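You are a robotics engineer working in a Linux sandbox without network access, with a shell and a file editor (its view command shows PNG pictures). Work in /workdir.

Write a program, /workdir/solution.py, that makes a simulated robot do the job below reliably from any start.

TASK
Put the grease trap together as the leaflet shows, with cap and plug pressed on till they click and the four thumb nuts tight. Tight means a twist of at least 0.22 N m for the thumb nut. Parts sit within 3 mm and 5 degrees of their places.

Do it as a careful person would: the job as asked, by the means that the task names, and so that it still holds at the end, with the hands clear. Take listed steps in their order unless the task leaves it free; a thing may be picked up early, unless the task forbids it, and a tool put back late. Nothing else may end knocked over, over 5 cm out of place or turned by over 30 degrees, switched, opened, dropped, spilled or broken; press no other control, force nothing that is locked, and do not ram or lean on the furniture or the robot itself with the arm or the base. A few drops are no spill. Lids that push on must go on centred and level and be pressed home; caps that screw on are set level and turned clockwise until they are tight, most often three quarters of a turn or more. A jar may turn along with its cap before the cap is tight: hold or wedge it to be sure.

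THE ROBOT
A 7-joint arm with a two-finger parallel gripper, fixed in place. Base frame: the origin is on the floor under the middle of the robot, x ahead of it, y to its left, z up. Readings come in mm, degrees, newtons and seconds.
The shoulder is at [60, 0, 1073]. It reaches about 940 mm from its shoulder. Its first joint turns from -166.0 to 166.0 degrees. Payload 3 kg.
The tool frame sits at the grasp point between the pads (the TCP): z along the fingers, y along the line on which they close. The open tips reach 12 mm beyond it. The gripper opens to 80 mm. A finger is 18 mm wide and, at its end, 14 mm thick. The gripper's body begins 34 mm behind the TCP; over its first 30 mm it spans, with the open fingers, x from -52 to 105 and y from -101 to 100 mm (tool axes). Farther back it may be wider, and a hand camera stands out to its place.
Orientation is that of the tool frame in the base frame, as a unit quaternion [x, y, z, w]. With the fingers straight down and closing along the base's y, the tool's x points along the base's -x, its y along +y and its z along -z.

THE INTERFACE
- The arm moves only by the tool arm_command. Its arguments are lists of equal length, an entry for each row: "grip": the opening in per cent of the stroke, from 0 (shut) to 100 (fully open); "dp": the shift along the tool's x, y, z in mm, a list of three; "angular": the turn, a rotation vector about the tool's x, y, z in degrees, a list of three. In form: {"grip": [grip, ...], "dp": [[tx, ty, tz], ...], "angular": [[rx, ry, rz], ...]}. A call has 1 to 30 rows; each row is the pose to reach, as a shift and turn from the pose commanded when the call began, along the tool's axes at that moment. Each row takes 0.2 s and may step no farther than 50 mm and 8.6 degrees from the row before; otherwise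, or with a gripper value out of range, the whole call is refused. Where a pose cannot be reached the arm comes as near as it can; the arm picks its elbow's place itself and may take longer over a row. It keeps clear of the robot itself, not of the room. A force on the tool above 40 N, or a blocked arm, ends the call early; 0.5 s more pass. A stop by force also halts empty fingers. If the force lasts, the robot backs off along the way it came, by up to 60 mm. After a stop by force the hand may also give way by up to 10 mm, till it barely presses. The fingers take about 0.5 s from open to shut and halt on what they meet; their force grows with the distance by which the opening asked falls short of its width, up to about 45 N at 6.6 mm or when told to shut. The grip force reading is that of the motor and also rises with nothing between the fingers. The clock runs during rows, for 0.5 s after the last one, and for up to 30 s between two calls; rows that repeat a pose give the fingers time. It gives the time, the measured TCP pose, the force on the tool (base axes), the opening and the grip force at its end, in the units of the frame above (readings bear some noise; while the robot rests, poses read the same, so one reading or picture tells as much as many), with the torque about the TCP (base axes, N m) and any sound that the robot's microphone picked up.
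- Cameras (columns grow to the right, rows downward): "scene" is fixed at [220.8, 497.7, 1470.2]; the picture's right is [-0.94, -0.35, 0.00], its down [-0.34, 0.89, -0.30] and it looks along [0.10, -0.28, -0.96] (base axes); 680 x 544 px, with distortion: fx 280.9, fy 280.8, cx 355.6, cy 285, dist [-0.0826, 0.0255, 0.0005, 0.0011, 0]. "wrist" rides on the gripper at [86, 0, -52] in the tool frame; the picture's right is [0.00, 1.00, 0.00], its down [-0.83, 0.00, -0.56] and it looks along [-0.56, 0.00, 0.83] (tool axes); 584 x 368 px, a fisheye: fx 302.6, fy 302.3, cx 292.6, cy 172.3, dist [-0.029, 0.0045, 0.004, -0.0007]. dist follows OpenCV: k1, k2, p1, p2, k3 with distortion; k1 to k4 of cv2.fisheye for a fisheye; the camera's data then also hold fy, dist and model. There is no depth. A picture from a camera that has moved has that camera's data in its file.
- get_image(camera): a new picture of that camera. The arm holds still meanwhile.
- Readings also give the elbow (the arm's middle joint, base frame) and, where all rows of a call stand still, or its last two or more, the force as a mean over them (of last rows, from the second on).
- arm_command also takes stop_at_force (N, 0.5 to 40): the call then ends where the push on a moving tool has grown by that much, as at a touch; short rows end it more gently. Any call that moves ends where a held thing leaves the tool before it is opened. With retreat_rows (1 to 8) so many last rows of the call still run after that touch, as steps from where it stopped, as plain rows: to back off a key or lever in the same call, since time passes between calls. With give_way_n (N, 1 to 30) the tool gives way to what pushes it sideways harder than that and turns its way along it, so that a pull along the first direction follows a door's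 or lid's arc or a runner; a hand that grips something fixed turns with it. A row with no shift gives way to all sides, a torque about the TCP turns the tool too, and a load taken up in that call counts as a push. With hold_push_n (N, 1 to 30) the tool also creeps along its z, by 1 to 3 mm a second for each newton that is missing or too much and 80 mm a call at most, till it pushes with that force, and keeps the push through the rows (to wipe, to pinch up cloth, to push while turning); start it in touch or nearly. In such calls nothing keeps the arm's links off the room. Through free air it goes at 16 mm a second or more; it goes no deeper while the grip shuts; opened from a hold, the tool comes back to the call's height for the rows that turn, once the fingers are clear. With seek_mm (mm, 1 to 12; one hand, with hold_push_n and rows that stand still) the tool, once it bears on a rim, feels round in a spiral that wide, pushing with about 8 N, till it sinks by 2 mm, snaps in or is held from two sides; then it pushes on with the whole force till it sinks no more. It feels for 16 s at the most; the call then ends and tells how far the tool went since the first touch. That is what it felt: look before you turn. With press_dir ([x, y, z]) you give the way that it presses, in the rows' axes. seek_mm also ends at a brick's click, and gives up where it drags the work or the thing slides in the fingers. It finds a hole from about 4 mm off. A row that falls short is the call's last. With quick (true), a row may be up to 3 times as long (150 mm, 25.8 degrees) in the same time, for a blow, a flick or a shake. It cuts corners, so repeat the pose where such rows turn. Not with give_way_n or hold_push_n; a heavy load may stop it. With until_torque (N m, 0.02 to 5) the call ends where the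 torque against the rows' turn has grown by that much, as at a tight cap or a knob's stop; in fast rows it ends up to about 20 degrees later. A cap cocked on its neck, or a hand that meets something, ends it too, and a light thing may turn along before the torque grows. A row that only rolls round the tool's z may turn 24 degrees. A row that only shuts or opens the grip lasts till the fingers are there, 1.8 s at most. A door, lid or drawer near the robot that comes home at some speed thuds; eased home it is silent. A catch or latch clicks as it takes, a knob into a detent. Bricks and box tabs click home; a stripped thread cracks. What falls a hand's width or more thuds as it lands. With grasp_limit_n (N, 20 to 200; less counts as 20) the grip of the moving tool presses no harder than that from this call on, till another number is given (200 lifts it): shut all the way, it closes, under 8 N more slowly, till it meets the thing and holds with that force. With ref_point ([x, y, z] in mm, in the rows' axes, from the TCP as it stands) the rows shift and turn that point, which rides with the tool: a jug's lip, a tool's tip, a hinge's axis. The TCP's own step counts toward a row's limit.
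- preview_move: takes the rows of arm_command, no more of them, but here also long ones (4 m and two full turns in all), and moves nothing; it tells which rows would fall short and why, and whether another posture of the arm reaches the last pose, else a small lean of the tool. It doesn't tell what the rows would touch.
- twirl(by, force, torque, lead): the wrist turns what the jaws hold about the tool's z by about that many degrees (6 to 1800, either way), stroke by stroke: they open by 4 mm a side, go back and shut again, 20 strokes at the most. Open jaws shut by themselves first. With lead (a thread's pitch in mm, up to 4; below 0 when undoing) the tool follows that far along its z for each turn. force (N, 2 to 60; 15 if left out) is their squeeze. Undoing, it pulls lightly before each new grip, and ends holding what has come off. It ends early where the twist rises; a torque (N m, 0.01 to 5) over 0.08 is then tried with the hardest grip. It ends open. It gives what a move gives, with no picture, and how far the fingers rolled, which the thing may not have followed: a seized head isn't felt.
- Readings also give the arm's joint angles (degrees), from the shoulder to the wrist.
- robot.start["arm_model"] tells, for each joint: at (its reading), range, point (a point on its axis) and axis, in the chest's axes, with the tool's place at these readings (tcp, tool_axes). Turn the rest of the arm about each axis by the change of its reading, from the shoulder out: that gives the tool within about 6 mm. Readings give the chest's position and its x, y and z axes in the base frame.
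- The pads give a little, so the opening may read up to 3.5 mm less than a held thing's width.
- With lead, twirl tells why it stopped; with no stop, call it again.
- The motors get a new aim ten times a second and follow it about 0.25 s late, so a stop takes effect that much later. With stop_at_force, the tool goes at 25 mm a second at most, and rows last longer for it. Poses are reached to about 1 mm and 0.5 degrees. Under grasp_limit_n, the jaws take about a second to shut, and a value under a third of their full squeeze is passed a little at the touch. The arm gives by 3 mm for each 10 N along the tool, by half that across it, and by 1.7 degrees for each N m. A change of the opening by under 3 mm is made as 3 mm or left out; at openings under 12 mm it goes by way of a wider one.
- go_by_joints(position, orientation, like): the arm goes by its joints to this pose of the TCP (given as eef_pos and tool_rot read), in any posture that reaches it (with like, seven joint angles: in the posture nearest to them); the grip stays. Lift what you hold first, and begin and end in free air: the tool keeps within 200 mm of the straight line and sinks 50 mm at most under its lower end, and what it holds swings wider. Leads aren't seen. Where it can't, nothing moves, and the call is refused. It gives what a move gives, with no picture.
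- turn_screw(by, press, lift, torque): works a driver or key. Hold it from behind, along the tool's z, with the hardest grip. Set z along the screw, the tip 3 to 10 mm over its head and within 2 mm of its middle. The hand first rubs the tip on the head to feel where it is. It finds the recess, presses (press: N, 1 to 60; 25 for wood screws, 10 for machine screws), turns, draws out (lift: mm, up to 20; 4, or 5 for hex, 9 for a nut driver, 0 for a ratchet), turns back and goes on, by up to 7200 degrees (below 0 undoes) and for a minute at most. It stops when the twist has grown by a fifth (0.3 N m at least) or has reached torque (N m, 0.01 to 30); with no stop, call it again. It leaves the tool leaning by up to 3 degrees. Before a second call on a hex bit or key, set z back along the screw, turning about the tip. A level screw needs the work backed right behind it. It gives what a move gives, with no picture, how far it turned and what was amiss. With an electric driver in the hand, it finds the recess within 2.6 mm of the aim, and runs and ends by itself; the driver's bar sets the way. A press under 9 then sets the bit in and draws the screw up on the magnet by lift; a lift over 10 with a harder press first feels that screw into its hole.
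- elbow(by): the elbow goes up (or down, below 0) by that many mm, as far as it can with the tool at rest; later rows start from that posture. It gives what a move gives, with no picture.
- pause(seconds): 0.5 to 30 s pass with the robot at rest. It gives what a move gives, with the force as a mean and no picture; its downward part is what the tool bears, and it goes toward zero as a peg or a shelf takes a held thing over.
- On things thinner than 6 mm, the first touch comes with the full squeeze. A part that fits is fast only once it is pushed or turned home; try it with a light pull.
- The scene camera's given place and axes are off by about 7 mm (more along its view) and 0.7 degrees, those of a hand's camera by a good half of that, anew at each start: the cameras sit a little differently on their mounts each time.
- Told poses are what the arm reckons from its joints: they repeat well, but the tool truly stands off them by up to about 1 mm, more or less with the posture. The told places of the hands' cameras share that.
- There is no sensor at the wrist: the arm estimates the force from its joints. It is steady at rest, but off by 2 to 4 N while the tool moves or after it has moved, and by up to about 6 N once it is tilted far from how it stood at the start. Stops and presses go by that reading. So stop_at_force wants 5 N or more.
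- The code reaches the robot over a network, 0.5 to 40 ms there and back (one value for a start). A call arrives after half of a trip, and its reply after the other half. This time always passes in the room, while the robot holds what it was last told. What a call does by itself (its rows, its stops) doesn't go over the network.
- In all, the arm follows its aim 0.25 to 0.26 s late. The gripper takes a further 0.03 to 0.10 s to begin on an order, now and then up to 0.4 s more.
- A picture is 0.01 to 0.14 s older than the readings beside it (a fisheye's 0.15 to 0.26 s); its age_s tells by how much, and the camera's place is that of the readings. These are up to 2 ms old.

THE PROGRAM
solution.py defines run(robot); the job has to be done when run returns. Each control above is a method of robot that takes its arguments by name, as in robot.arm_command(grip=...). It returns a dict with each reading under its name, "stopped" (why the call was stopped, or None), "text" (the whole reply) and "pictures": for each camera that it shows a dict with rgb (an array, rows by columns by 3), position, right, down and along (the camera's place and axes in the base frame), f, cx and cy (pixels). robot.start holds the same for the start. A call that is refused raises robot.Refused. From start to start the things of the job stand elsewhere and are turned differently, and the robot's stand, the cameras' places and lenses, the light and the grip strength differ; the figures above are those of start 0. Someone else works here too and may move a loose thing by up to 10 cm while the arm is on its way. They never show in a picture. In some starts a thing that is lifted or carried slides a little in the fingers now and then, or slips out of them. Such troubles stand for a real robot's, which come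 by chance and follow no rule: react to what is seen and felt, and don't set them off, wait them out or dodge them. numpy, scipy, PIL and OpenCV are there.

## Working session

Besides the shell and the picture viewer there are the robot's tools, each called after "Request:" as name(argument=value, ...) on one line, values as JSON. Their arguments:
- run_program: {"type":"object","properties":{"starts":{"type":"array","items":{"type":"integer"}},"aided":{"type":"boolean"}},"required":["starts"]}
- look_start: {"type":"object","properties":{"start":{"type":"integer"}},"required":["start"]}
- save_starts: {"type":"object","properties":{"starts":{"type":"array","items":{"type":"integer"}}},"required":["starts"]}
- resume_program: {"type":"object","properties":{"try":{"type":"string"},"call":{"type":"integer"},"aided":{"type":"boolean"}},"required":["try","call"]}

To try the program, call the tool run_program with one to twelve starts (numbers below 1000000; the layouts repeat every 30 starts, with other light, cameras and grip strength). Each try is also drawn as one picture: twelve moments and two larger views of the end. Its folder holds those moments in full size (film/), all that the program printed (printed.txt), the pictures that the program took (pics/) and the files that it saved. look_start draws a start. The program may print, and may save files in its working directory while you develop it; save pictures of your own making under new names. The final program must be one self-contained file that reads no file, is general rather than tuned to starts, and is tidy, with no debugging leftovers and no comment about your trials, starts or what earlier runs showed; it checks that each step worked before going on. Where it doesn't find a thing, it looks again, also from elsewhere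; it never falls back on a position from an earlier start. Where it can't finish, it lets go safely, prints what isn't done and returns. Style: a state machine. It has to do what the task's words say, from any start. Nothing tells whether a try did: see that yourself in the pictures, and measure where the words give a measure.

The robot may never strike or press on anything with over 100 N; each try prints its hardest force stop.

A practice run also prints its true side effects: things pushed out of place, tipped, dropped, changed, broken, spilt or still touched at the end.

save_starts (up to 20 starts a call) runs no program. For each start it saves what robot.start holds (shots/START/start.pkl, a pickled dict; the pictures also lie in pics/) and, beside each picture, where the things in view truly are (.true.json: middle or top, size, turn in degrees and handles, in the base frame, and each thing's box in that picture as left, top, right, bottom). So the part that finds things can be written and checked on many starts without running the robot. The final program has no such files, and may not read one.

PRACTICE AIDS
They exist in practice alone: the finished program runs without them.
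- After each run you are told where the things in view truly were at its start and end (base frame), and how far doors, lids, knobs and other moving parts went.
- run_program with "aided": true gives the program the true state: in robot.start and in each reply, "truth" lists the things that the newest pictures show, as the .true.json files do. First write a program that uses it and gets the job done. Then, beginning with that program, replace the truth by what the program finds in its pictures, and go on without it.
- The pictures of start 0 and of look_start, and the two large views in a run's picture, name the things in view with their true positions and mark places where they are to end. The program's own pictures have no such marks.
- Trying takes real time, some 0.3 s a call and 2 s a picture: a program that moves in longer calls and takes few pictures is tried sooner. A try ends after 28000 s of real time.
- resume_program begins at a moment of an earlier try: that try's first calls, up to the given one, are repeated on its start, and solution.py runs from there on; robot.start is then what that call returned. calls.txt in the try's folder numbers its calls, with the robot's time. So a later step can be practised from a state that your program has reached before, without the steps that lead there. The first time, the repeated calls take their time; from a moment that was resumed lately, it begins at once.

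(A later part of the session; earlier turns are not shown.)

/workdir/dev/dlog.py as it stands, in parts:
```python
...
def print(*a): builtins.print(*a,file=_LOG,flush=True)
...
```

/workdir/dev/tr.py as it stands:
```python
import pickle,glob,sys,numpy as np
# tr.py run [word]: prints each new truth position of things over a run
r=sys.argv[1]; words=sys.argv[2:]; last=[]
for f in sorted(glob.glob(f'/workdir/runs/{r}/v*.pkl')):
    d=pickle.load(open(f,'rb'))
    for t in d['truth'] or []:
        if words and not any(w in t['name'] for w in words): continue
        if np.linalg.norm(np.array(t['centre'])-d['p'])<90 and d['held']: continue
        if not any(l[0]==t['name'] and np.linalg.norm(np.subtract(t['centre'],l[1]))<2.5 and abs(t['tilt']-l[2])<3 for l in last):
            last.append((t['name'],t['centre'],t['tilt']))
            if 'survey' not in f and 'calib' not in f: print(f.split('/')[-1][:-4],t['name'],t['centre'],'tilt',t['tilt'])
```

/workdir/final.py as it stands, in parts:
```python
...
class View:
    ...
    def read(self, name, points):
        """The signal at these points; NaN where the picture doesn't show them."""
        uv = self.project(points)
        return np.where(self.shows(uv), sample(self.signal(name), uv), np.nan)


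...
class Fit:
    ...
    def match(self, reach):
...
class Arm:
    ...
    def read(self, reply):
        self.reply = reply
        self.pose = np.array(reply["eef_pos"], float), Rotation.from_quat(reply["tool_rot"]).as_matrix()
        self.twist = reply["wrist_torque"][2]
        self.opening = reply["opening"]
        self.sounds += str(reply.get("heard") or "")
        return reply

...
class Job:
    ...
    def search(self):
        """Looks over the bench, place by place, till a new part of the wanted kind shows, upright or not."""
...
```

```bash
cd /workdir; sed -n '292,334p;551,625p' runs/033_start122/log.txt | cut -c1-250; python3 dev/tr.py 033_start122 nut washer trap| tail -40
```

```text
[637s c270 739r] approach washer at [236.7 526.6 740. ] tilt 0 pitch 0 roll 0 off 0 slant 0 swerve 0 aside False spin 10 room 12
    look v065_approach [236.4 526.9 804.1] spin 10 err [-0.3  0.3  0.4] q3 -7.7
      truth nylon washer [237.0, 528.0, 744.0] tilt 0 local [ -56.9 -208.9    4. ]
      truth nylon washer [298.0, 555.0, 744.0] tilt 0 local [ -32.6 -146.7    4. ]
      truth nylon washer [437.0, 762.0, 902.0] tilt 0 local [-80.   98.1 162. ]
      truth nylon washer [389.0, 462.0, 744.0] tilt 0 local [  97.5 -148.5    4. ]
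      fit_part approach [237.4 526.7 740. ] tilt 0 [0.7 0.  0.  0.  0.  0. ] sup 0.75 shown 1.00
      view sup 0.75
[650s c273 748r] take washer 
[657s c277 752r] back_off washer 
[660s c278 754r] find washer 
    look v066_find [ 169.1  513.9 1040.2] spin -66 err [0.3 1.  0.2] q3 -5.9
      truth nylon washer [279.0, 494.0, 744.0] tilt 0 local [  -3.1 -203.4    4. ]
      truth nylon washer [298.0, 555.0, 744.0] tilt 0 local [ -32.6 -146.7    4. ]
      truth nylon washer [437.0, 762.0, 902.0] tilt 0 local [-80.   98.1 162. ]
      truth nylon washer [389.0, 462.0, 744.0] tilt 0 local [  97.5 -148.5    4. ]
    look v067_find [ 268.7  464.  1040.5] spin 51 err [0.2 0.  0.5] q3 1.8
      truth nylon washer [279.0, 494.0, 744.0] tilt 0 local [  -3.1 -203.4    4. ]
      truth nylon washer [298.0, 555.0, 744.0] tilt 0 local [ -32.6 -146.7    4. ]
      truth nylon washer [437.0, 762.0, 902.0] tilt 0 local [-80.   98.1 162. ]
      truth nylon washer [389.0, 462.0, 744.0] tilt 0 local [  97.5 -148.5    4. ]
      noted wash(237,527)0.70 wash(336,848F)0.04 wash(279,493)0.41 wash(634,193F)0.26
      noted wash(237,527)0.30 wash(279,493)0.86
      fit_part confirm [231.8 533.3 740. ] tilt 0 [-5.6  6.6  0.   0.   0.   0. ] sup 0.06 shown 1.00
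      fit_fallen confirm [233.1 529.3 753. ] tilt 90 [-4.3  7.1  0.   0.   0.   3.5] sup 0.15 shown 1.00
      fit_part confirm [227.4 534.3 737.7] tilt 5 [-4.4  1.  -2.3 -2.6 -4.2  0. ] sup 0.11 shown 1.00
[672s c285 766r] find washer 
    look v068_find [ 270.8  489.2 1040.4] spin -0 err [-0.   0.2  0.4] q3 4.5
      truth nylon washer [279.0, 494.0, 744.0] tilt 0 local [  -3.1 -203.4    4. ]
      truth nylon washer [298.0, 555.0, 744.0] tilt 0 local [ -32.6 -146.7    4. ]
      truth nylon washer [437.0, 762.0, 902.0] tilt 0 local [-80.   98.1 162. ]
      truth nylon washer [389.0, 462.0, 744.0] tilt 0 local [  97.5 -148.5    4. ]
    look v069_find [ 362.9  525.8 1040.2] spin 96 err [0.1 0.3 0.2] q3 6.9
      truth nylon washer [279.0, 494.0, 744.0] tilt 0 local [  -3.1 -203.4    4. ]
      truth nylon washer [298.0, 555.0, 744.0] tilt 0 local [ -32.6 -146.7    4. ]
      truth nylon washer [437.0, 762.0, 902.0] tilt 0 local [-80.   98.1 162. ]
      truth nylon washer [389.0, 462.0, 744.0] tilt 0 local [  97.5 -148.5    4. ]
      noted wash(279,493)1.36
      noted wash(-172,808F)0.35 wash(279,493)1.50
      fit_part confirm [298.5 553.4 740. ] tilt 0 [-0.   0.2  0.   0.   0.   0. ] sup 0.80 shown 1.00
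      fit_fallen confirm [295.7 550.  753. ] tilt 90 [ 0.4 -0.1  0.   0.   0.   4.7] sup 0.45 shown 1.00
      fit_part confirm [299.2 553.7 739.7] tilt 5 [ 0.7  0.2 -0.3  0.7 -5.   0. ] sup 0.81 shown 1.00
[686s c289 786r] approach washer at [298.5 553.4 740. ] tilt 0 pitch 12 roll 0 off 0 slant 1 swerve 0 aside False spin -20 room 11
[1128s c507 1825r] approach thumb nut at [307.5 464.8 740. ] tilt 0 pitch 12 roll 0 off 0 slant 0 swerve 0 aside False spin 10 room 12
    look v095_approach [308.1 464.3 813.3] spin 10 err [ 0.6 -0.5  0.3] q3 -3.5
      fit_part approach [307.7 464.3 740. ] tilt 0 [-0.1 -0.5  0.   0.   0.  -0.8] sup 0.84 shown 1.00
      view sup 0.84
[1140s c510 1833r] take thumb nut 
[1151s c514 1842r] bring thumb nut held [ 4.6  0.  22.9] open 33.8 F [ 1.2  1.9 -0.2]
    look v096_bring [551.4 649.  958.3] spin 65 err [ 0.3 -0.4 -0.1] q3 -3.1
      truth held [ 2.2  0.3 10.1] 0 thumb nut
      fit measure_held [-2.3  0.1  0.   0.   0.   0. ] sup 1.00 shown 1.00
      fit track_trap [-0.3 -2.3  0.   0.   0.  -0.1] sup 0.75 shown 0.52
      fit_part shows_seated [550.5 648.8 896.5] tilt 0 [ 0.3  1.5 -0.5  0.   0.   0. ] sup 0.60 shown 0.85
[1156s c517 1848r] insert thumb nut 
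      >> 1162.2 [551.6 647.5 940.6] [3.9 7.2 0.4] open 33.8 ['the tool went since the first touch: [0.0, 0.0, 0.0]', 'stopped in row 5: it sank and bears again, or is held from two sides; the commanded pose is now the measured one']
[1164s c521 1879r] screw thumb nut over 11.2 F [1.8 5.3 1.4] xy [1.8 1.6]
      load 0.00 turned 140 step 8 t 1168.6 F [3.1 6.8 8. ] open 33.8 d [-1.1  1.   4.3] da 0.4
      load 0.02 turned 0 step 8 t 1172.9 F [ 7.9 10.7  3.8] open 33.8 d [-0.   0.1  3.9] da -0.3
[1173s c523 1927r] draw_out thumb nut over 10.7 F [ 7.9 10.7  3.8] xy [1.7 1.6]
      >> 1175.7 [ 490.7  623.8 1001.4] [2.8 3.  0. ] open 0.0 ['stopped in row 6: the held thing left the tool; the commanded pose is now the measured one']
[1176s c525 1954r] lost thumb nut at [ 490.7  623.8 1001.4] local [ 55.7  39.6 261.4]
    look v097_lost [ 451.   565.4 1079.6] spin 0 err [ 0.1 -0.8 -0.4] q3 -16.1
      truth thumb nut [428.0, 523.0, 920.0] tilt 0 local [ 82.5 -76.  180. ]
      truth thumb nut [430.0, 776.0, 920.0] tilt 0 local [-94.8 104.5 180. ]
      truth thumb nut [554.0, 674.0, 926.0] tilt 0 local [ 65.1 119.8 186. ]
      noted thum(430,522L)0.16
[1180s c529 1962r] retake thumb nut 
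    look v098_retake [ 525.8  617.  1039.9] spin 0 err [ 0.3  0.3 -0.1] q3 -14.1
      truth thumb nut [428.0, 523.0, 920.0] tilt 0 local [ 82.5 -76.  180. ]
      truth thumb nut [430.0, 776.0, 920.0] tilt 0 local [-94.8 104.5 180. ]
      truth thumb nut [554.0, 674.0, 926.0] tilt 0 local [ 65.1 119.8 186. ]
    look v099_retake [ 548.3  599.6 1040. ] spin 92 err [0.3 0.5 0. ] q3 -3.6
      truth thumb nut [428.0, 523.0, 920.0] tilt 0 local [ 82.5 -76.  180. ]
      truth thumb nut [430.0, 776.0, 920.0] tilt 0 local [-94.8 104.5 180. ]
      truth thumb nut [554.0, 674.0, 926.0] tilt 0 local [ 65.1 119.8 186. ]
      fit_part retake [548.8 647.3 910.7] tilt 1 [-0.2 -0.7  4.7  0.9 -0.9 -0.2] sup 0.16 shown 1.00
      fit_part retake [549.9 650.2 914.6] tilt 1 [-1.   2.1 -2.4 -1.2 -0.2  1.4] sup 0.12 shown 1.00
      fit_part retake [547.8 649.4 922.1] tilt 2 [-1.7  1.1 -5.9 -1.7  1.  -9.1] sup 0.14 shown 1.00
      noted
      noted
[1187s c533 1971r] find thumb nut 
    look v100_find [ 480.5  210.8 1039.9] spin 0 err [-0.3 -0.  -0.1] q3 0.5
      truth thumb nut [428.0, 523.0, 920.0] tilt 0 local [ 82.5 -76.  180. ]
      truth thumb nut [430.0, 776.0, 920.0] tilt 0 local [-94.8 104.5 180. ]
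      truth thumb nut [554.0, 674.0, 926.0] tilt 0 local [ 65.1 119.8 186. ]
    look v101_find [ 574.8  179.5 1040.2] spin 97 err [ 0.1 -0.1  0.2] q3 -6.1
      truth thumb nut [428.0, 523.0, 920.0] tilt 0 local [ 82.5 -76.  180. ]
      truth thumb nut [430.0, 776.0, 920.0] tilt 0 local [-94.8 104.5 180. ]
      truth thumb nut [554.0, 674.0, 926.0] tilt 0 local [ 65.1 119.8 186. ]
      noted
      noted
      fit_part confirm [543.5 242.1 740. ] tilt 0 [-0.1  0.   0.   0.   0.  -0.5] sup 0.97 shown 1.00
[1203s c540 1987r] approach thumb nut at [543.5 242.1 740. ] tilt 0 pitch 8 roll 0 off 0 slant 0 swerve 0 aside False spin 10 room 12
    look v102_approach [543.5 242.1 813.2] spin 10 err [-0.   0.   0.2] q3 -1.9
      truth thumb nut [428.0, 523.0, 920.0] tilt 0 local [ 82.5 -76.  180. ]
      truth thumb nut [430.0, 776.0, 920.0] tilt 0 local [-94.8 104.5 180. ]
      truth thumb nut [554.0, 674.0, 926.0] tilt 0 local [ 65.1 119.8 186. ]
      fit_part approach [543.3 241.8 740. ] tilt 0 [-0.3 -0.1  0.   0.   0.   2.2] sup 0.80 shown 1.00
      view sup 0.80
[1218s c543 1996r] take thumb nut 
[1229s c547 2005r] bring thumb nut held [ 3.4  0.  23.3] open 33.8 F [3.9 1.8 0.3]
    look v103_bring [549.3 648.6 967.7] spin 60 err [0.2 0.5 9.1] q3 12.8
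      truth held [ 21.6 -14.  -18.2] 0 thumb nut
      fit measure_held [-5.  -0.2  0.   0.   0.   0. ] sup 1.00 shown 1.00
[1233s c549 2015r] set_down thumb nut held [ 3.4  0.  23.3] open 33.8 F [ 0.4 -0.1 11.9]
    look v104_set_down [ 388.   575.1 1058.8] spin -0 err [-0.5  0.8 -1.2] q3 10.4
      truth thumb nut [428.0, 523.0, 920.0] tilt 0 local [ 82.5 -76.  180. ]
      truth thumb nut [430.0, 776.0, 920.0] tilt 0 local [-94.8 104.5 180. ]
      truth thumb nut [554.0, 674.0, 926.0] tilt 0 local [ 65.1 119.8 186. ]
      fit track_trap [ 0.  0.  0.  0.  0. -0.] sup 0.94 shown 0.86
    look v105_set_down [ 491.8  615.6 1098.6] spin 95 err [ 0.2  0.8 -1.4] q3 18.6
      truth thumb nut [428.0, 523.0, 920.0] tilt 0 local [ 78.8 -99.  180. ]
      truth thumb nut [430.0, 776.0, 920.0] tilt 0 local [-81.7  96.6 180. ]
      truth thumb nut [554.0, 674.0, 926.0] tilt 0 local [ 78.9  97.7 186. ]
      fit track_trap [ 0.1 -0.   0.   0.   0.  -0. ] sup 0.82 shown 0.88
[1259s c559 2042r] find thumb nut 
    look v106_find [ 511.6  309.9 1040.2] spin 0 err [-0.5  0.4  0.2] q3 3.4
v049_check trap lid [424.0, 637.0, 909.0] tilt 0
v062_check nylon washer [437.0, 762.0, 902.0] tilt 0
v066_find nylon washer [279.0, 494.0, 744.0] tilt 0
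v072_check nylon washer [411.0, 510.0, 902.0] tilt 0
v077_check nylon washer [550.0, 650.0, 902.0] tilt 0
v082_check nylon washer [298.0, 624.0, 902.0] tilt 0
v087_check thumb nut [437.0, 763.0, 920.0] tilt 0
v092_check thumb nut [412.0, 511.0, 920.0] tilt 0
v097_lost grease trap [429.0, 649.0, 828.0] tilt 0
v097_lost trap lid [430.0, 650.0, 909.0] tilt 0
v097_lost nylon washer [305.0, 625.0, 902.0] tilt 0
v097_lost nylon washer [429.0, 523.0, 902.0] tilt 0
v097_lost nylon washer [431.0, 776.0, 902.0] tilt 0
v097_lost nylon washer [554.0, 674.0, 902.0] tilt 0
v097_lost thumb nut [428.0, 523.0, 920.0] tilt 0
v097_lost thumb nut [430.0, 776.0, 920.0] tilt 0
v097_lost thumb nut [554.0, 674.0, 926.0] tilt 0
```

```bash
cd /workdir; python3 - <<'E'
import glob,re
for f in sorted(glob.glob('runs/03[23]_start*/log.txt')):
    L=open(f).read().split('\n')
    for i,l in enumerate(L):
        m=re.match(r'\[\d+s c(\d+) \d+r\] bring (thumb nut|washer|cap|plug) held (.*?) open',l)
        if m:
            th=fit=ov=''
            for x in L[i+1:i+30]:
                if 'truth held' in x and not th: th=x.split('truth held')[1].split(']')[0]+']'
                if 'fit measure_held' in x and not fit: fit=x.split('measure_held')[1].split(' 0. ')[0]
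                if re.search(r'\] (screw|release|draw_out|set_down|lost)',x): ov=x.split('] ',1)[1][:80]; break
            v=re.findall(r'-?\d+\.?\d*',fit)
            if m.group(2)=='thumb nut' or (v and abs(float(v[0]))>1.3): print(f[5:17],m.group(1),m.group(2)[:5],th,fit,'|',ov)
E
```

```text
032_start116 445 washe  [-0.3  0.8  4.3]  [ 2.4 -0.2  | release washer over -0.2 F [-0.7  1.1  3.2] xy [-0.9 -1.2]
032_start116 484 thumb  [ 0.3 -1.  12.9]  [ 1.5 -0.3  | screw thumb nut over 7.6 F [ 0.1 -0.5  2.5] xy [-0.6  0. ]
032_start119 559 plug  [ 0.   0.6 18.9]  [ 1.7 -0.2  | set_down plug held [ 0.1  0.  25.9] open 36.3 F [ 1.  -0.2  0.9]
032_start119 825 thumb  [ 0.7 -1.  13.4]  [ 2. -0.  | screw thumb nut over 8.4 F [ 0.8 -2.3  6.2] xy [-0.7  0.7]
032_start120 550 thumb   | lost thumb nut at [350.  642.5 967.4] local [  47.4 -176.1  227.4]
032_start120 570 thumb   [1.3 0.5 | screw thumb nut over 7.7 F [1.8 3.9 1.4] xy [1.  0.6]
032_start122 803 washe  [-0.   1.   4.5]  [ 2.1 -0.1  | release washer over -0.4 F [1.3 1.7 5.7] xy [0.5 0.6]
032_start122 826 thumb   | lost thumb nut at [418.7 763.  968.3] local [-93.   85.5 228.3]
032_start122 847 thumb  [ 0.7  1.  13.3]  [ 1.9 -0.3  | screw thumb nut over 8.1 F [-3.9 -5.   4.8] xy [2.1 0.5]
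032_start126 541 washe  [ 1.6 -0.4  4.9]  [ 1.6 -0.1  | release washer over -0.1 F [-4.3 -2.7  5.2] xy [-0.7 -2.4]
032_start126 563 thumb   | lost thumb nut at [381.6 386.2 967.8] local [  -3.2 -107.8  227.8]
032_start126 583 thumb   [ 0.5 -0.5  | screw thumb nut over 7.9 F [-0.3 -0.2  0.3] xy [ 0.4 -0.1]
032_start136 510 thumb   [2.2 0.4 | screw thumb nut over 8.0 F [-1.7  2.1  0.1] xy [0.5 0.6]
032_start145 234 cap  [ 0.5 -0.8 21.5]  [-2.3 -0.3  | set_down cap held [13.3  0.  29. ] open 38.2 F [ 1.  -1.2  0.2]
032_start145 459 plug  [ 1.7 -0.6 18.8]  [ 2.2 -0.2  | set_down plug held [ 3.8  0.  25.9] open 37.1 F [ 1.  -0.4  0.3]
032_start145 483 plug  [ 0.1  0.  17.9]  [ 1.4 -0.3  | release plug over -0.4 F [-0.4 -1.1  4.4] xy [ 0.2 -0.2]
032_start145 756 thumb  [ 1.1  0.2 12.4]  [ 1.4 -0.7  | screw thumb nut over 7.6 F [ 1.  -0.1  2.7] xy [1.  0.1]
032_start147 411 washe  [ 0.7 -0.4  4.4]  [2.8 0.7 | release washer over 0.0 F [ 1.6 -0.3  1.5] xy [ 0.2 -0.8]
032_start147 432 thumb   | lost thumb nut at [400.3 729.1 957.4] local [-80.7  98.4 217.4]
032_start147 453 thumb  [-0.  -0.4 13.3]  [1.5 0.3 | screw thumb nut over 8.8 F [ -2.1 -10.2   2.6] xy [1.1 0.4]
032_start148 195 cap  [ 2.1 -0.8 20.6]  [2.  0.2 | set_down cap held [ 0.5  0.  27.4] open 38.3 F [-0.1  1.  -1.1]
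032_start148 290 cap  [ 2.5 -1.  16.6]  [-2.   0.5  | set_down cap held [ 3.5  0.  28. ] open 37.3 F [ 1.7  1.2 -2.7]
032_start148 519 thumb   | lost thumb nut at [199.  658.  967.5] local [-138.3  -88.8  227.5]
032_start148 536 thumb  [-0.3 -1.  12.8]  [0.5 0.1 | screw thumb nut over 7.5 F [ 1.9  0.1 -2.4] xy [ 0.8 -0.8]
033_start116 376 thumb  [ 1.1 -0.3 13.5]  [ 1.5 -0.5  | screw thumb nut over 7.5 F [-0.7  0.1  2.1] xy [-0.5  1. ]
033_start116 425 thumb  [ 0.7 -0.3 13.1]  [ 0.9 -0.9  | screw thumb nut over 10.0 F [-0.8 -0.7  2.7] xy [-0.9  0.4]
033_start116 481 thumb   [ 1.1 -0.4  | screw thumb nut over 9.6 F [-0.2  0.1  2.2] xy [-0.3  0.5]
033_start116 533 thumb  [-0.1 -0.7 13.1]  [ 1.5 -0.8  | screw thumb nut over 7.8 F [ 0.7 -1.3  2.9] xy [-0.7  0.6]
033_start119 324 thumb  [ 0.6 -1.3 13.3]  [ 1.7 -0.   | screw thumb nut over 7.4 F [-0.1 -0.6  1.2] xy [0.6 0.6]
033_start119 370 thumb  [ 0.  -0.7 13.7]  [ 0.8 -0.   | screw thumb nut over 7.5 F [ 0.4 -0.4  1.7] xy [-0.2 -0. ]
033_start119 420 thumb   [ 2.3 -0.1  | screw thumb nut over 8.5 F [ 6.4 -1.  -3.2] xy [1.3 1.1]
033_start119 472 thumb  [ 0.6 -0.8 13.6]  [ 1.4 -0.4  | screw thumb nut over 8.9 F [1.3 0.  1.2] xy [0.8 0.5]
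033_start120 337 thumb   [0.8 0.3 | screw thumb nut over 8.1 F [-1.3 -3.4  2.4] xy [0.8 0.7]
033_start120 413 thumb  [ 1.1 -0.6 12.4]  [1.2 0.2 | screw thumb nut over 7.7 F [2.2 1.7 0. ] xy [-0.6  0.2]
033_start120 462 thumb  [ 0.7 -0.2 12.9]  [ 1.8 -0.2  | screw thumb nut over 8.9 F [3.5 3.8 1.6] xy [5.3 9.6]
033_start120 532 thumb  [ 0.2 -0.3 13.2]  [0.3 0.1 | screw thumb nut over 7.9 F [0.5 3.  3.2] xy [-0.8 -0. ]
033_start122 170 cap  [ 1.5  0.1 13.2]  [1.4 0.5 | release cap over 0.6 F [2.9 2.2 3. ] xy [-0.1  0.4]
033_start122 296 washe  [0.9 1.2 5.1]  [2.3 | release washer over 0.0 F [ 0.6  1.3 -0.1] xy [ 0.  -0.9]
033_start122 360 thumb  [ 1.8  1.3 13.4]  [ 2.4 -0.3  | screw thumb nut over 7.8 F [ 3.2  7.7 -0.3] xy [1.2 0.7]
033_start122 467 thumb  [ 0.3 -1.2 13. ]  [ 0.1 -0.3  | screw thumb nut over 7.3 F [2.7 3.3 1. ] xy [-0.6 -0.3]
033_start122 514 thumb  [ 2.2  0.3 10.1]  [-2.3  0.1  | screw thumb nut over 11.2 F [1.8 5.3 1.4] xy [1.8 1.6]
033_start122 547 thumb  [ 21.6 -14.  -18.2]  [-5.  -0.2  | set_down thumb nut held [ 3.4  0.  23.3] open 33.8 F [ 0.4 -0.1 11.9]
033_start122 570 thumb  [ -0.4   0.5 -13.1]  [4.6 0.2 | set_down thumb nut held [ 7.8  0.  21.8] open 34.0 F [1.3 1.  8.1]
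033_start122 591 thumb  [  0.4   1.1 -13. ]  [2.4 0.1 | set_down thumb nut held [ 8.1  0.  21.2] open 34.2 F [1.1 2.8 7.6]
033_start122 612 thumb  [  0.5   0.5 -12.8]  [2.8 0.1 | set_down thumb nut held [ 8.3  0.  21.6] open 34.2 F [1.3 1.1 5.6]
033_start122 633 thumb  [  0.4   0.8 -12.8]  [ 2.5 -0.5  | draw_out thumb nut over 32.7 F [2.  1.2 1.4] xy [-0.7  1.1]
033_start122 660 thumb  [  0.7   0.6 -13.4]  [1.5 0.3 | draw_out thumb nut over 33.1 F [2.3 2.5 0.9] xy [0.3 0.3]
033_start122 670 thumb  [  1.3   1.8 -13. ]  [ 2.2 -0.4  | draw_out thumb nut over 33.0 F [2.  1.5 0.7] xy [-1.4 -0.1]
033_start122 697 thumb  [  1.2   0.9 -12.9]  [ 1.4 -0.3  | draw_out thumb nut over 32.7 F [-0.4  2.1  0.6] xy [-0.2  1.6]
033_start122 707 thumb  [  2.1   1.3 -12.7]  [ 1.9 -0.6  | draw_out thumb nut over 32.5 F [1.5 2.1 2.3] xy [-0.5  0.3]
033_start122 734 thumb  [  0.6   1.5 -13. ]  [ 1.6 -0.4  | draw_out thumb nut over 32.3 F [2.1 1.5 0.8] xy [-0.9  1.2]
033_start122 767 thumb   [ 1.1 -0.1  | screw thumb nut over 7.1 F [1.7 3.  0.1] xy [-0.3 -0.7]
033_start123 320 washe  [0.8 0.5 4.2]  [2.6 0.6 | release washer over 0.1 F [-1.6  1.2  2.2] xy [-0.   0.2]
033_start123 344 thumb  [ 0.5 -0.4 13.2]  [2.1 0.3 | screw thumb nut over 7.3 F [0.3 0.6 1.2] xy [-0.2 -0.5]
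033_start123 393 thumb  [ 0.6 -0.5 12.6]  [ 1.7 -0.1  | screw thumb nut over 8.6 F [-0.2  3.1  1.3] xy [-1.3  0.8]
033_start123 444 thumb  [ 0.6 -0.3 13.3]  [ 1.8 -0.1  | screw thumb nut over 9.2 F [0.1 1.8 0.2] xy [-0.6  1.3]
033_start123 493 thumb   [1.4 0.5 | screw thumb nut over 8.0 F [0.4 1.9 1.9] xy [-0.2 -0. ]
033_start126 340 washe  [-0.2  0.1  5. ]  [ 2.  -0.2  | release washer over 0.0 F [-0.4 -2.3  1.1] xy [ 0.6 -1.5]
033_start126 362 thumb  [-0.2  0.3 13.4]  [ 1.2 -1.   | screw thumb nut over 9.3 F [-2.1 -0.4  0.2] xy [0.8 1.4]
033_start126 415 thumb   [ 0.8 -0.9  | screw thumb nut over 7.9 F [-0.9 -0.2  2.7] xy [0.3 0. ]
033_start126 462 thumb  [-0.1  0.2 12.8]  [ 0.9 -0.5  | screw thumb nut over 8.5 F [-1.6 -0.3  0.5] xy [0.6 0.3]
033_start126 518 thumb  [ 0.1  0.2 13.2]  [ 1.6 -1.2  | screw thumb nut over 8.9 F [-1.4 -0.3  1.5] xy [1.3 0.6]
033_start135 316 washe  [ 1.1 -0.8  4.9]  [ 1.9 -1.   | release washer over -0.1 F [1.  0.1 1.8] xy [-0.4  0.4]
033_start135 342 thumb  [ 0.9 -0.5 13.3]  [ 1.2 -0.7  | screw thumb nut over 9.0 F [2.4 1.4 1.4] xy [1.1 0.9]
033_start135 426 thumb  [ 0.3  0.1 13.2]  [ 0.2 -0.7  | screw thumb nut over 7.6 F [ 2.7 -0.5  0.1] xy [0.1 0.7]
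033_start135 472 thumb  [ 0.5 -0.2 13.2]  [ 0.7 -0.5  | screw thumb nut over 8.8 F [ 0.2  1.8 -0.5] xy [0.1 1. ]
033_start135 546 thumb   [ 0.6 -0.8  | screw thumb nut over 8.4 F [1.8 0.1 0. ] xy [1.1 0.6]
033_start136 287 washe  [0.7 0.4 4. ]  [1.7 0.9 | release washer over 0.2 F [ 0.2 -1.4  3.8] xy [ 1.7 -1.3]
033_start136 312 washe  [ 1.1 -0.   4.6]  [2.7 | release washer over -0.4 F [-3.2  1.4  2.5] xy [ 0.4 -0.6]
033_start136 333 thumb  [-0.6 -0.1 13.6]  [1.4 0.6 | screw thumb nut over 8.3 F [-2.9 -0.5  1.3] xy [0.7 0.7]
033_start136 387 thumb  [ 0.2  0.  12.9]  [ 0.7 -0.   | screw thumb nut over 7.1 F [ 0.6 -2.3  9.4] xy [0.8 0.1]
033_start136 436 thumb   [ 1.1 -0.2  | screw thumb nut over 7.9 F [0.7 1.8 0.3] xy [0.9 0.4]
033_start136 483 thumb  [ 0.4 -0.1 12.5]  [1.1 0.2 | screw thumb nut over 7.7 F [-0.6  0.6  2. ] xy [-0.1 -0.2]
033_start140 543 thumb  [ 1.3  0.3 13.1]  [ 1.7 -0.6  | screw thumb nut over 7.7 F [-1.4 -5.7  0.7] xy [ 2.1 -0. ]
033_start140 622 thumb  [ 0.5 -0.2 13.5]  [ 0.8 -0.5  | screw thumb nut over 7.5 F [0.9 0.2 1.7] xy [-0.4 -0. ]
033_start140 669 thumb   [ 0.4 -0.1  | screw thumb nut over 9.1 F [-3.3 -5.4  0.9] xy [ 0.5 -0.2]
033_start140 744 thumb  [ 1.7 -0.1 12.9]  [ 1.2 -0.7  | screw thumb nut over 7.8 F [2.5 0.8 1.2] xy [0.2 0.8]
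033_start145 340 thumb  [ 1.2 -0.6 13.2]  [ 1.8 -0.1  | screw thumb nut over 7.4 F [-0.1 -0.4  8. ] xy [-0.1  0.3]
033_start145 417 thumb  [ 0.4  0.6 13.6]  [1.2 | screw thumb nut over 7.2 F [-0.3  0.3  1.2] xy [-1.2 -0.3]
033_start145 469 thumb  [ 0.7  0.2 13.1]  [ 1.4 -0.2  | screw thumb nut over 8.8 F [-0.6 -0.6  1.2] xy [-0.7 -0.9]
033_start145 516 thumb   [0.9 0.1 | screw thumb nut over 9.0 F [0.2 0.8 1.7] xy [-0.5  0.3]
033_start147 223 plug  [ 0.3 -0.5 12.3]  [1.8 | release plug over 2.9 F [ 1.3 -0.9  0.2] xy [-0.2  0.1]
033_start147 271 washe  [-0.5 -0.7  4.1]  [1.6 0.4 | release washer over 0.1 F [ 0.7 -0.5  0.4] xy [-0.2  0.1]
033_start147 311 washe  [-0.4 -0.1  4.4]  [ 1.5 -0.7  | release washer over 0.3 F [ 2.2 -1.5  1.8] xy [ 1.  -1.5]
033_start147 333 thumb  [-0.4 -0.4 13.3]  [ 1.5 -0.   | screw thumb nut over 8.7 F [ -1.3 -12.    2.2] xy [0.4 0.3]
033_start147 404 thumb  [-0.1  0.6 13. ]  [ 1.2 -0.4  | screw thumb nut over 7.5 F [ 2.2 -0.3  1.1] xy [-0.7 -0.2]
033_start147 454 thumb   [ 1.7 -0.4  | screw thumb nut over 7.2 F [2.  1.1 1.3] xy [-0.7 -0.2]
033_start147 501 thumb  [ 0.  -0.  12.4]  [ 1.3 -0.4  | screw thumb nut over 8.9 F [ 1.1 -0.4 -0.9] xy [ 0.3 -1.4]
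033_start148 253 washe  [1.4 0.3 5.4]  [1.8 | release washer over -1.0 F [ 0.4  1.1 -0.6] xy [ 1.3 -1. ]
033_start148 321 washe  [ 0.2 -0.3  5. ]  [ 1.8 -0.4  | release washer over -0.1 F [ 1.7  1.1 -0.6] xy [ 0.  -0.3]
033_start148 344 thumb  [ 0.7 -0.5 13.7]  [1.9 0.2 | screw thumb nut over 7.9 F [1.1 1.2 3.6] xy [-0.2  0.4]
033_start148 421 thumb  [ 0.2  0.7 12.8]  [ 1.1 -0.3  | screw thumb nut over 8.2 F [-0.2  0.4 -1.5] xy [-0.7  0.4]
033_start148 490 thumb  [-0.8 -0.8 13.2]  [ 1.1 -0.4  | screw thumb nut over 7.3 F [ 0.3 -0.7  3.3] xy [-0.1 -0.2]
033_start148 542 thumb   [ 1.1 -0.6  | screw thumb nut over 8.0 F [ 1.   0.8 -2.1] xy [-0.1 -0.5]
```

```bash
cd /workdir; grep -n "^\[" runs/033_start140/log.txt | awk '/dip/' | cut -c1-200 | head -12; grep -n -A22 "lost dip" runs/033_start140/log.txt | cut -c1-220 | head -60; python3 dev/tr.py 033_start140 pipe
```

```text
120:[294s c129 389r] gather dip pipe 
133:[305s c136 399r] find dip pipe 
139:[318s c143 414r] approach dip pipe at [622.7 158.2 740. ] tilt 0 pitch 0 roll 0 off 0 slant 0 swerve 0 aside False spin 10 room 12
143:[332s c146 422r] take dip pipe 
144:[343s c150 432r] bring dip pipe held [  0.1   0.  120. ] open 34.6 F [ 2.  -0.6 -2.3]
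149:[348s c153 438r] insert dip pipe 
151:[350s c154 439r] lost dip pipe at [ 569.8  492.2 1033.7] local [ 99.5  -0.5 293.7]
156:[354s c158 444r] retake dip pipe 
182:[361s c162 451r] find dip pipe 
183:[361s c162 451r] search dip pipe 
224:[445s c211 539r] find dip pipe 
236:[452s c215 548r] find dip pipe 
151:[350s c154 439r] lost dip pipe at [ 569.8  492.2 1033.7] local [ 99.5  -0.5 293.7]
152-    look v039_lost [ 519.1  444.3 1080.1] spin -0 err [-0.3  0.7  0.1] q3 -1.4
153-      truth dip pipe [565.0, 497.0, 828.0] tilt 6 local [92.8 -0.5 88. ]
154-      truth pipe cap [548.0, 214.0, 753.0] tilt 0 local [ 280.8 -212.7   13. ]
155-      noted dip(372,705F)0.27 dip(379,636F)0.25 wash(802,174)0.16
156-[354s c158 444r] retake dip pipe 
157-    look v040_retake [ 548.   472.2 1039.9] spin -0 err [-0.3  0.3 -0.1] q3 -1.1
158-      truth dip pipe [565.0, 497.0, 828.0] tilt 6 local [92.8 -0.5 88. ]
159-      truth pipe cap [548.0, 214.0, 753.0] tilt 0 local [ 280.8 -212.7   13. ]
160-    look v041_retake [ 590.5  471.4 1039.9] spin 92 err [-0.2  0.2 -0.1] q3 9.9
161-      truth dip pipe [565.0, 497.0, 828.0] tilt 6 local [92.8 -0.5 88. ]
162-      truth pipe cap [548.0, 214.0, 753.0] tilt 0 local [ 280.8 -212.7   13. ]
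163-      fit_part retake [565.3 492.3 745. ] tilt 3 [-2.9 -3.6 -3.  -1.9  1.7  0. ] sup 0.32 shown 1.00
164-      fit_part retake [572.7 495.9 761.4] tilt 3 [-0.2  4.2  2.4  2.4  1.   0. ] sup 0.32 shown 1.00
165-      fit_part retake [570.2 493.8 771.4] tilt 1 [-0.5  1.   1.4  0.9 -0.4  0. ] sup 0.32 shown 1.00
166-      fit_part retake [567.2 490.9 785.3] tilt 2 [-0.5 -3.2  4.3 -1.6  0.7  0. ] sup 0.36 shown 1.00
167-      fit_part retake [566.8 491.  791.5] tilt 2 [-0.9 -3.4 -0.5 -1.8 -0.1  0. ] sup 0.29 shown 1.00
168-      fit_part retake [566.8 493.5 802.3] tilt 1 [-2.7 -1.6 -0.7 -0.7  0.9  0. ] sup 0.32 shown 1.00
169-      fit_part retake [568.2 492.8 811.9] tilt 1 [-1.2 -1.1 -2.1 -1.3 -0.5  0. ] sup 0.23 shown 1.00
170-      fit_part retake [567.8 494.7 825.3] tilt 1 [-2.9 -0.1  0.3 -0.7  0.4  0. ] sup 0.29 shown 1.00
171-      fit_part retake [568.9 494.1 834. ] tilt 1 [-1.7  0.2 -2.  -0.6  0.5  0. ] sup 0.27 shown 1.00
172-      fit_part retake [569.5 492.1 845.8] tilt 1 [ 0.2 -0.7 -1.2 -0.9  0.4  0. ] sup 0.27 shown 1.00
173-      fit_part retake [570.7 491.7 855.8] tilt 1 [ 1.3 -0.2 -2.2 -0.6 -0.5  0. ] sup 0.24 shown 1.00
v039_lost dip pipe [565.0, 497.0, 828.0] tilt 6
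```

```bash
cd /workdir; ls runs/033_start140/film; grep -n "033_start140" -r runs/*.txt 2>/dev/null | head; tail -5 runs/033_start140/printed.txt | cut -c1-600
```

```text
00_0s.png
01_54s.png
02_116s.png
03_197s.png
04_311s.png
05_436s.png
06_683s.png
07_895s.png
08_1113s.png
09_1371s.png
10_1604s.png
11_1913s.png
SUMMARY 3286 r 1913.3 s lost:dip retake:dip search:dip search:dip search:dip STUCK:Stuck('18 attempts to follow a faint sighting have failed') left 0
```

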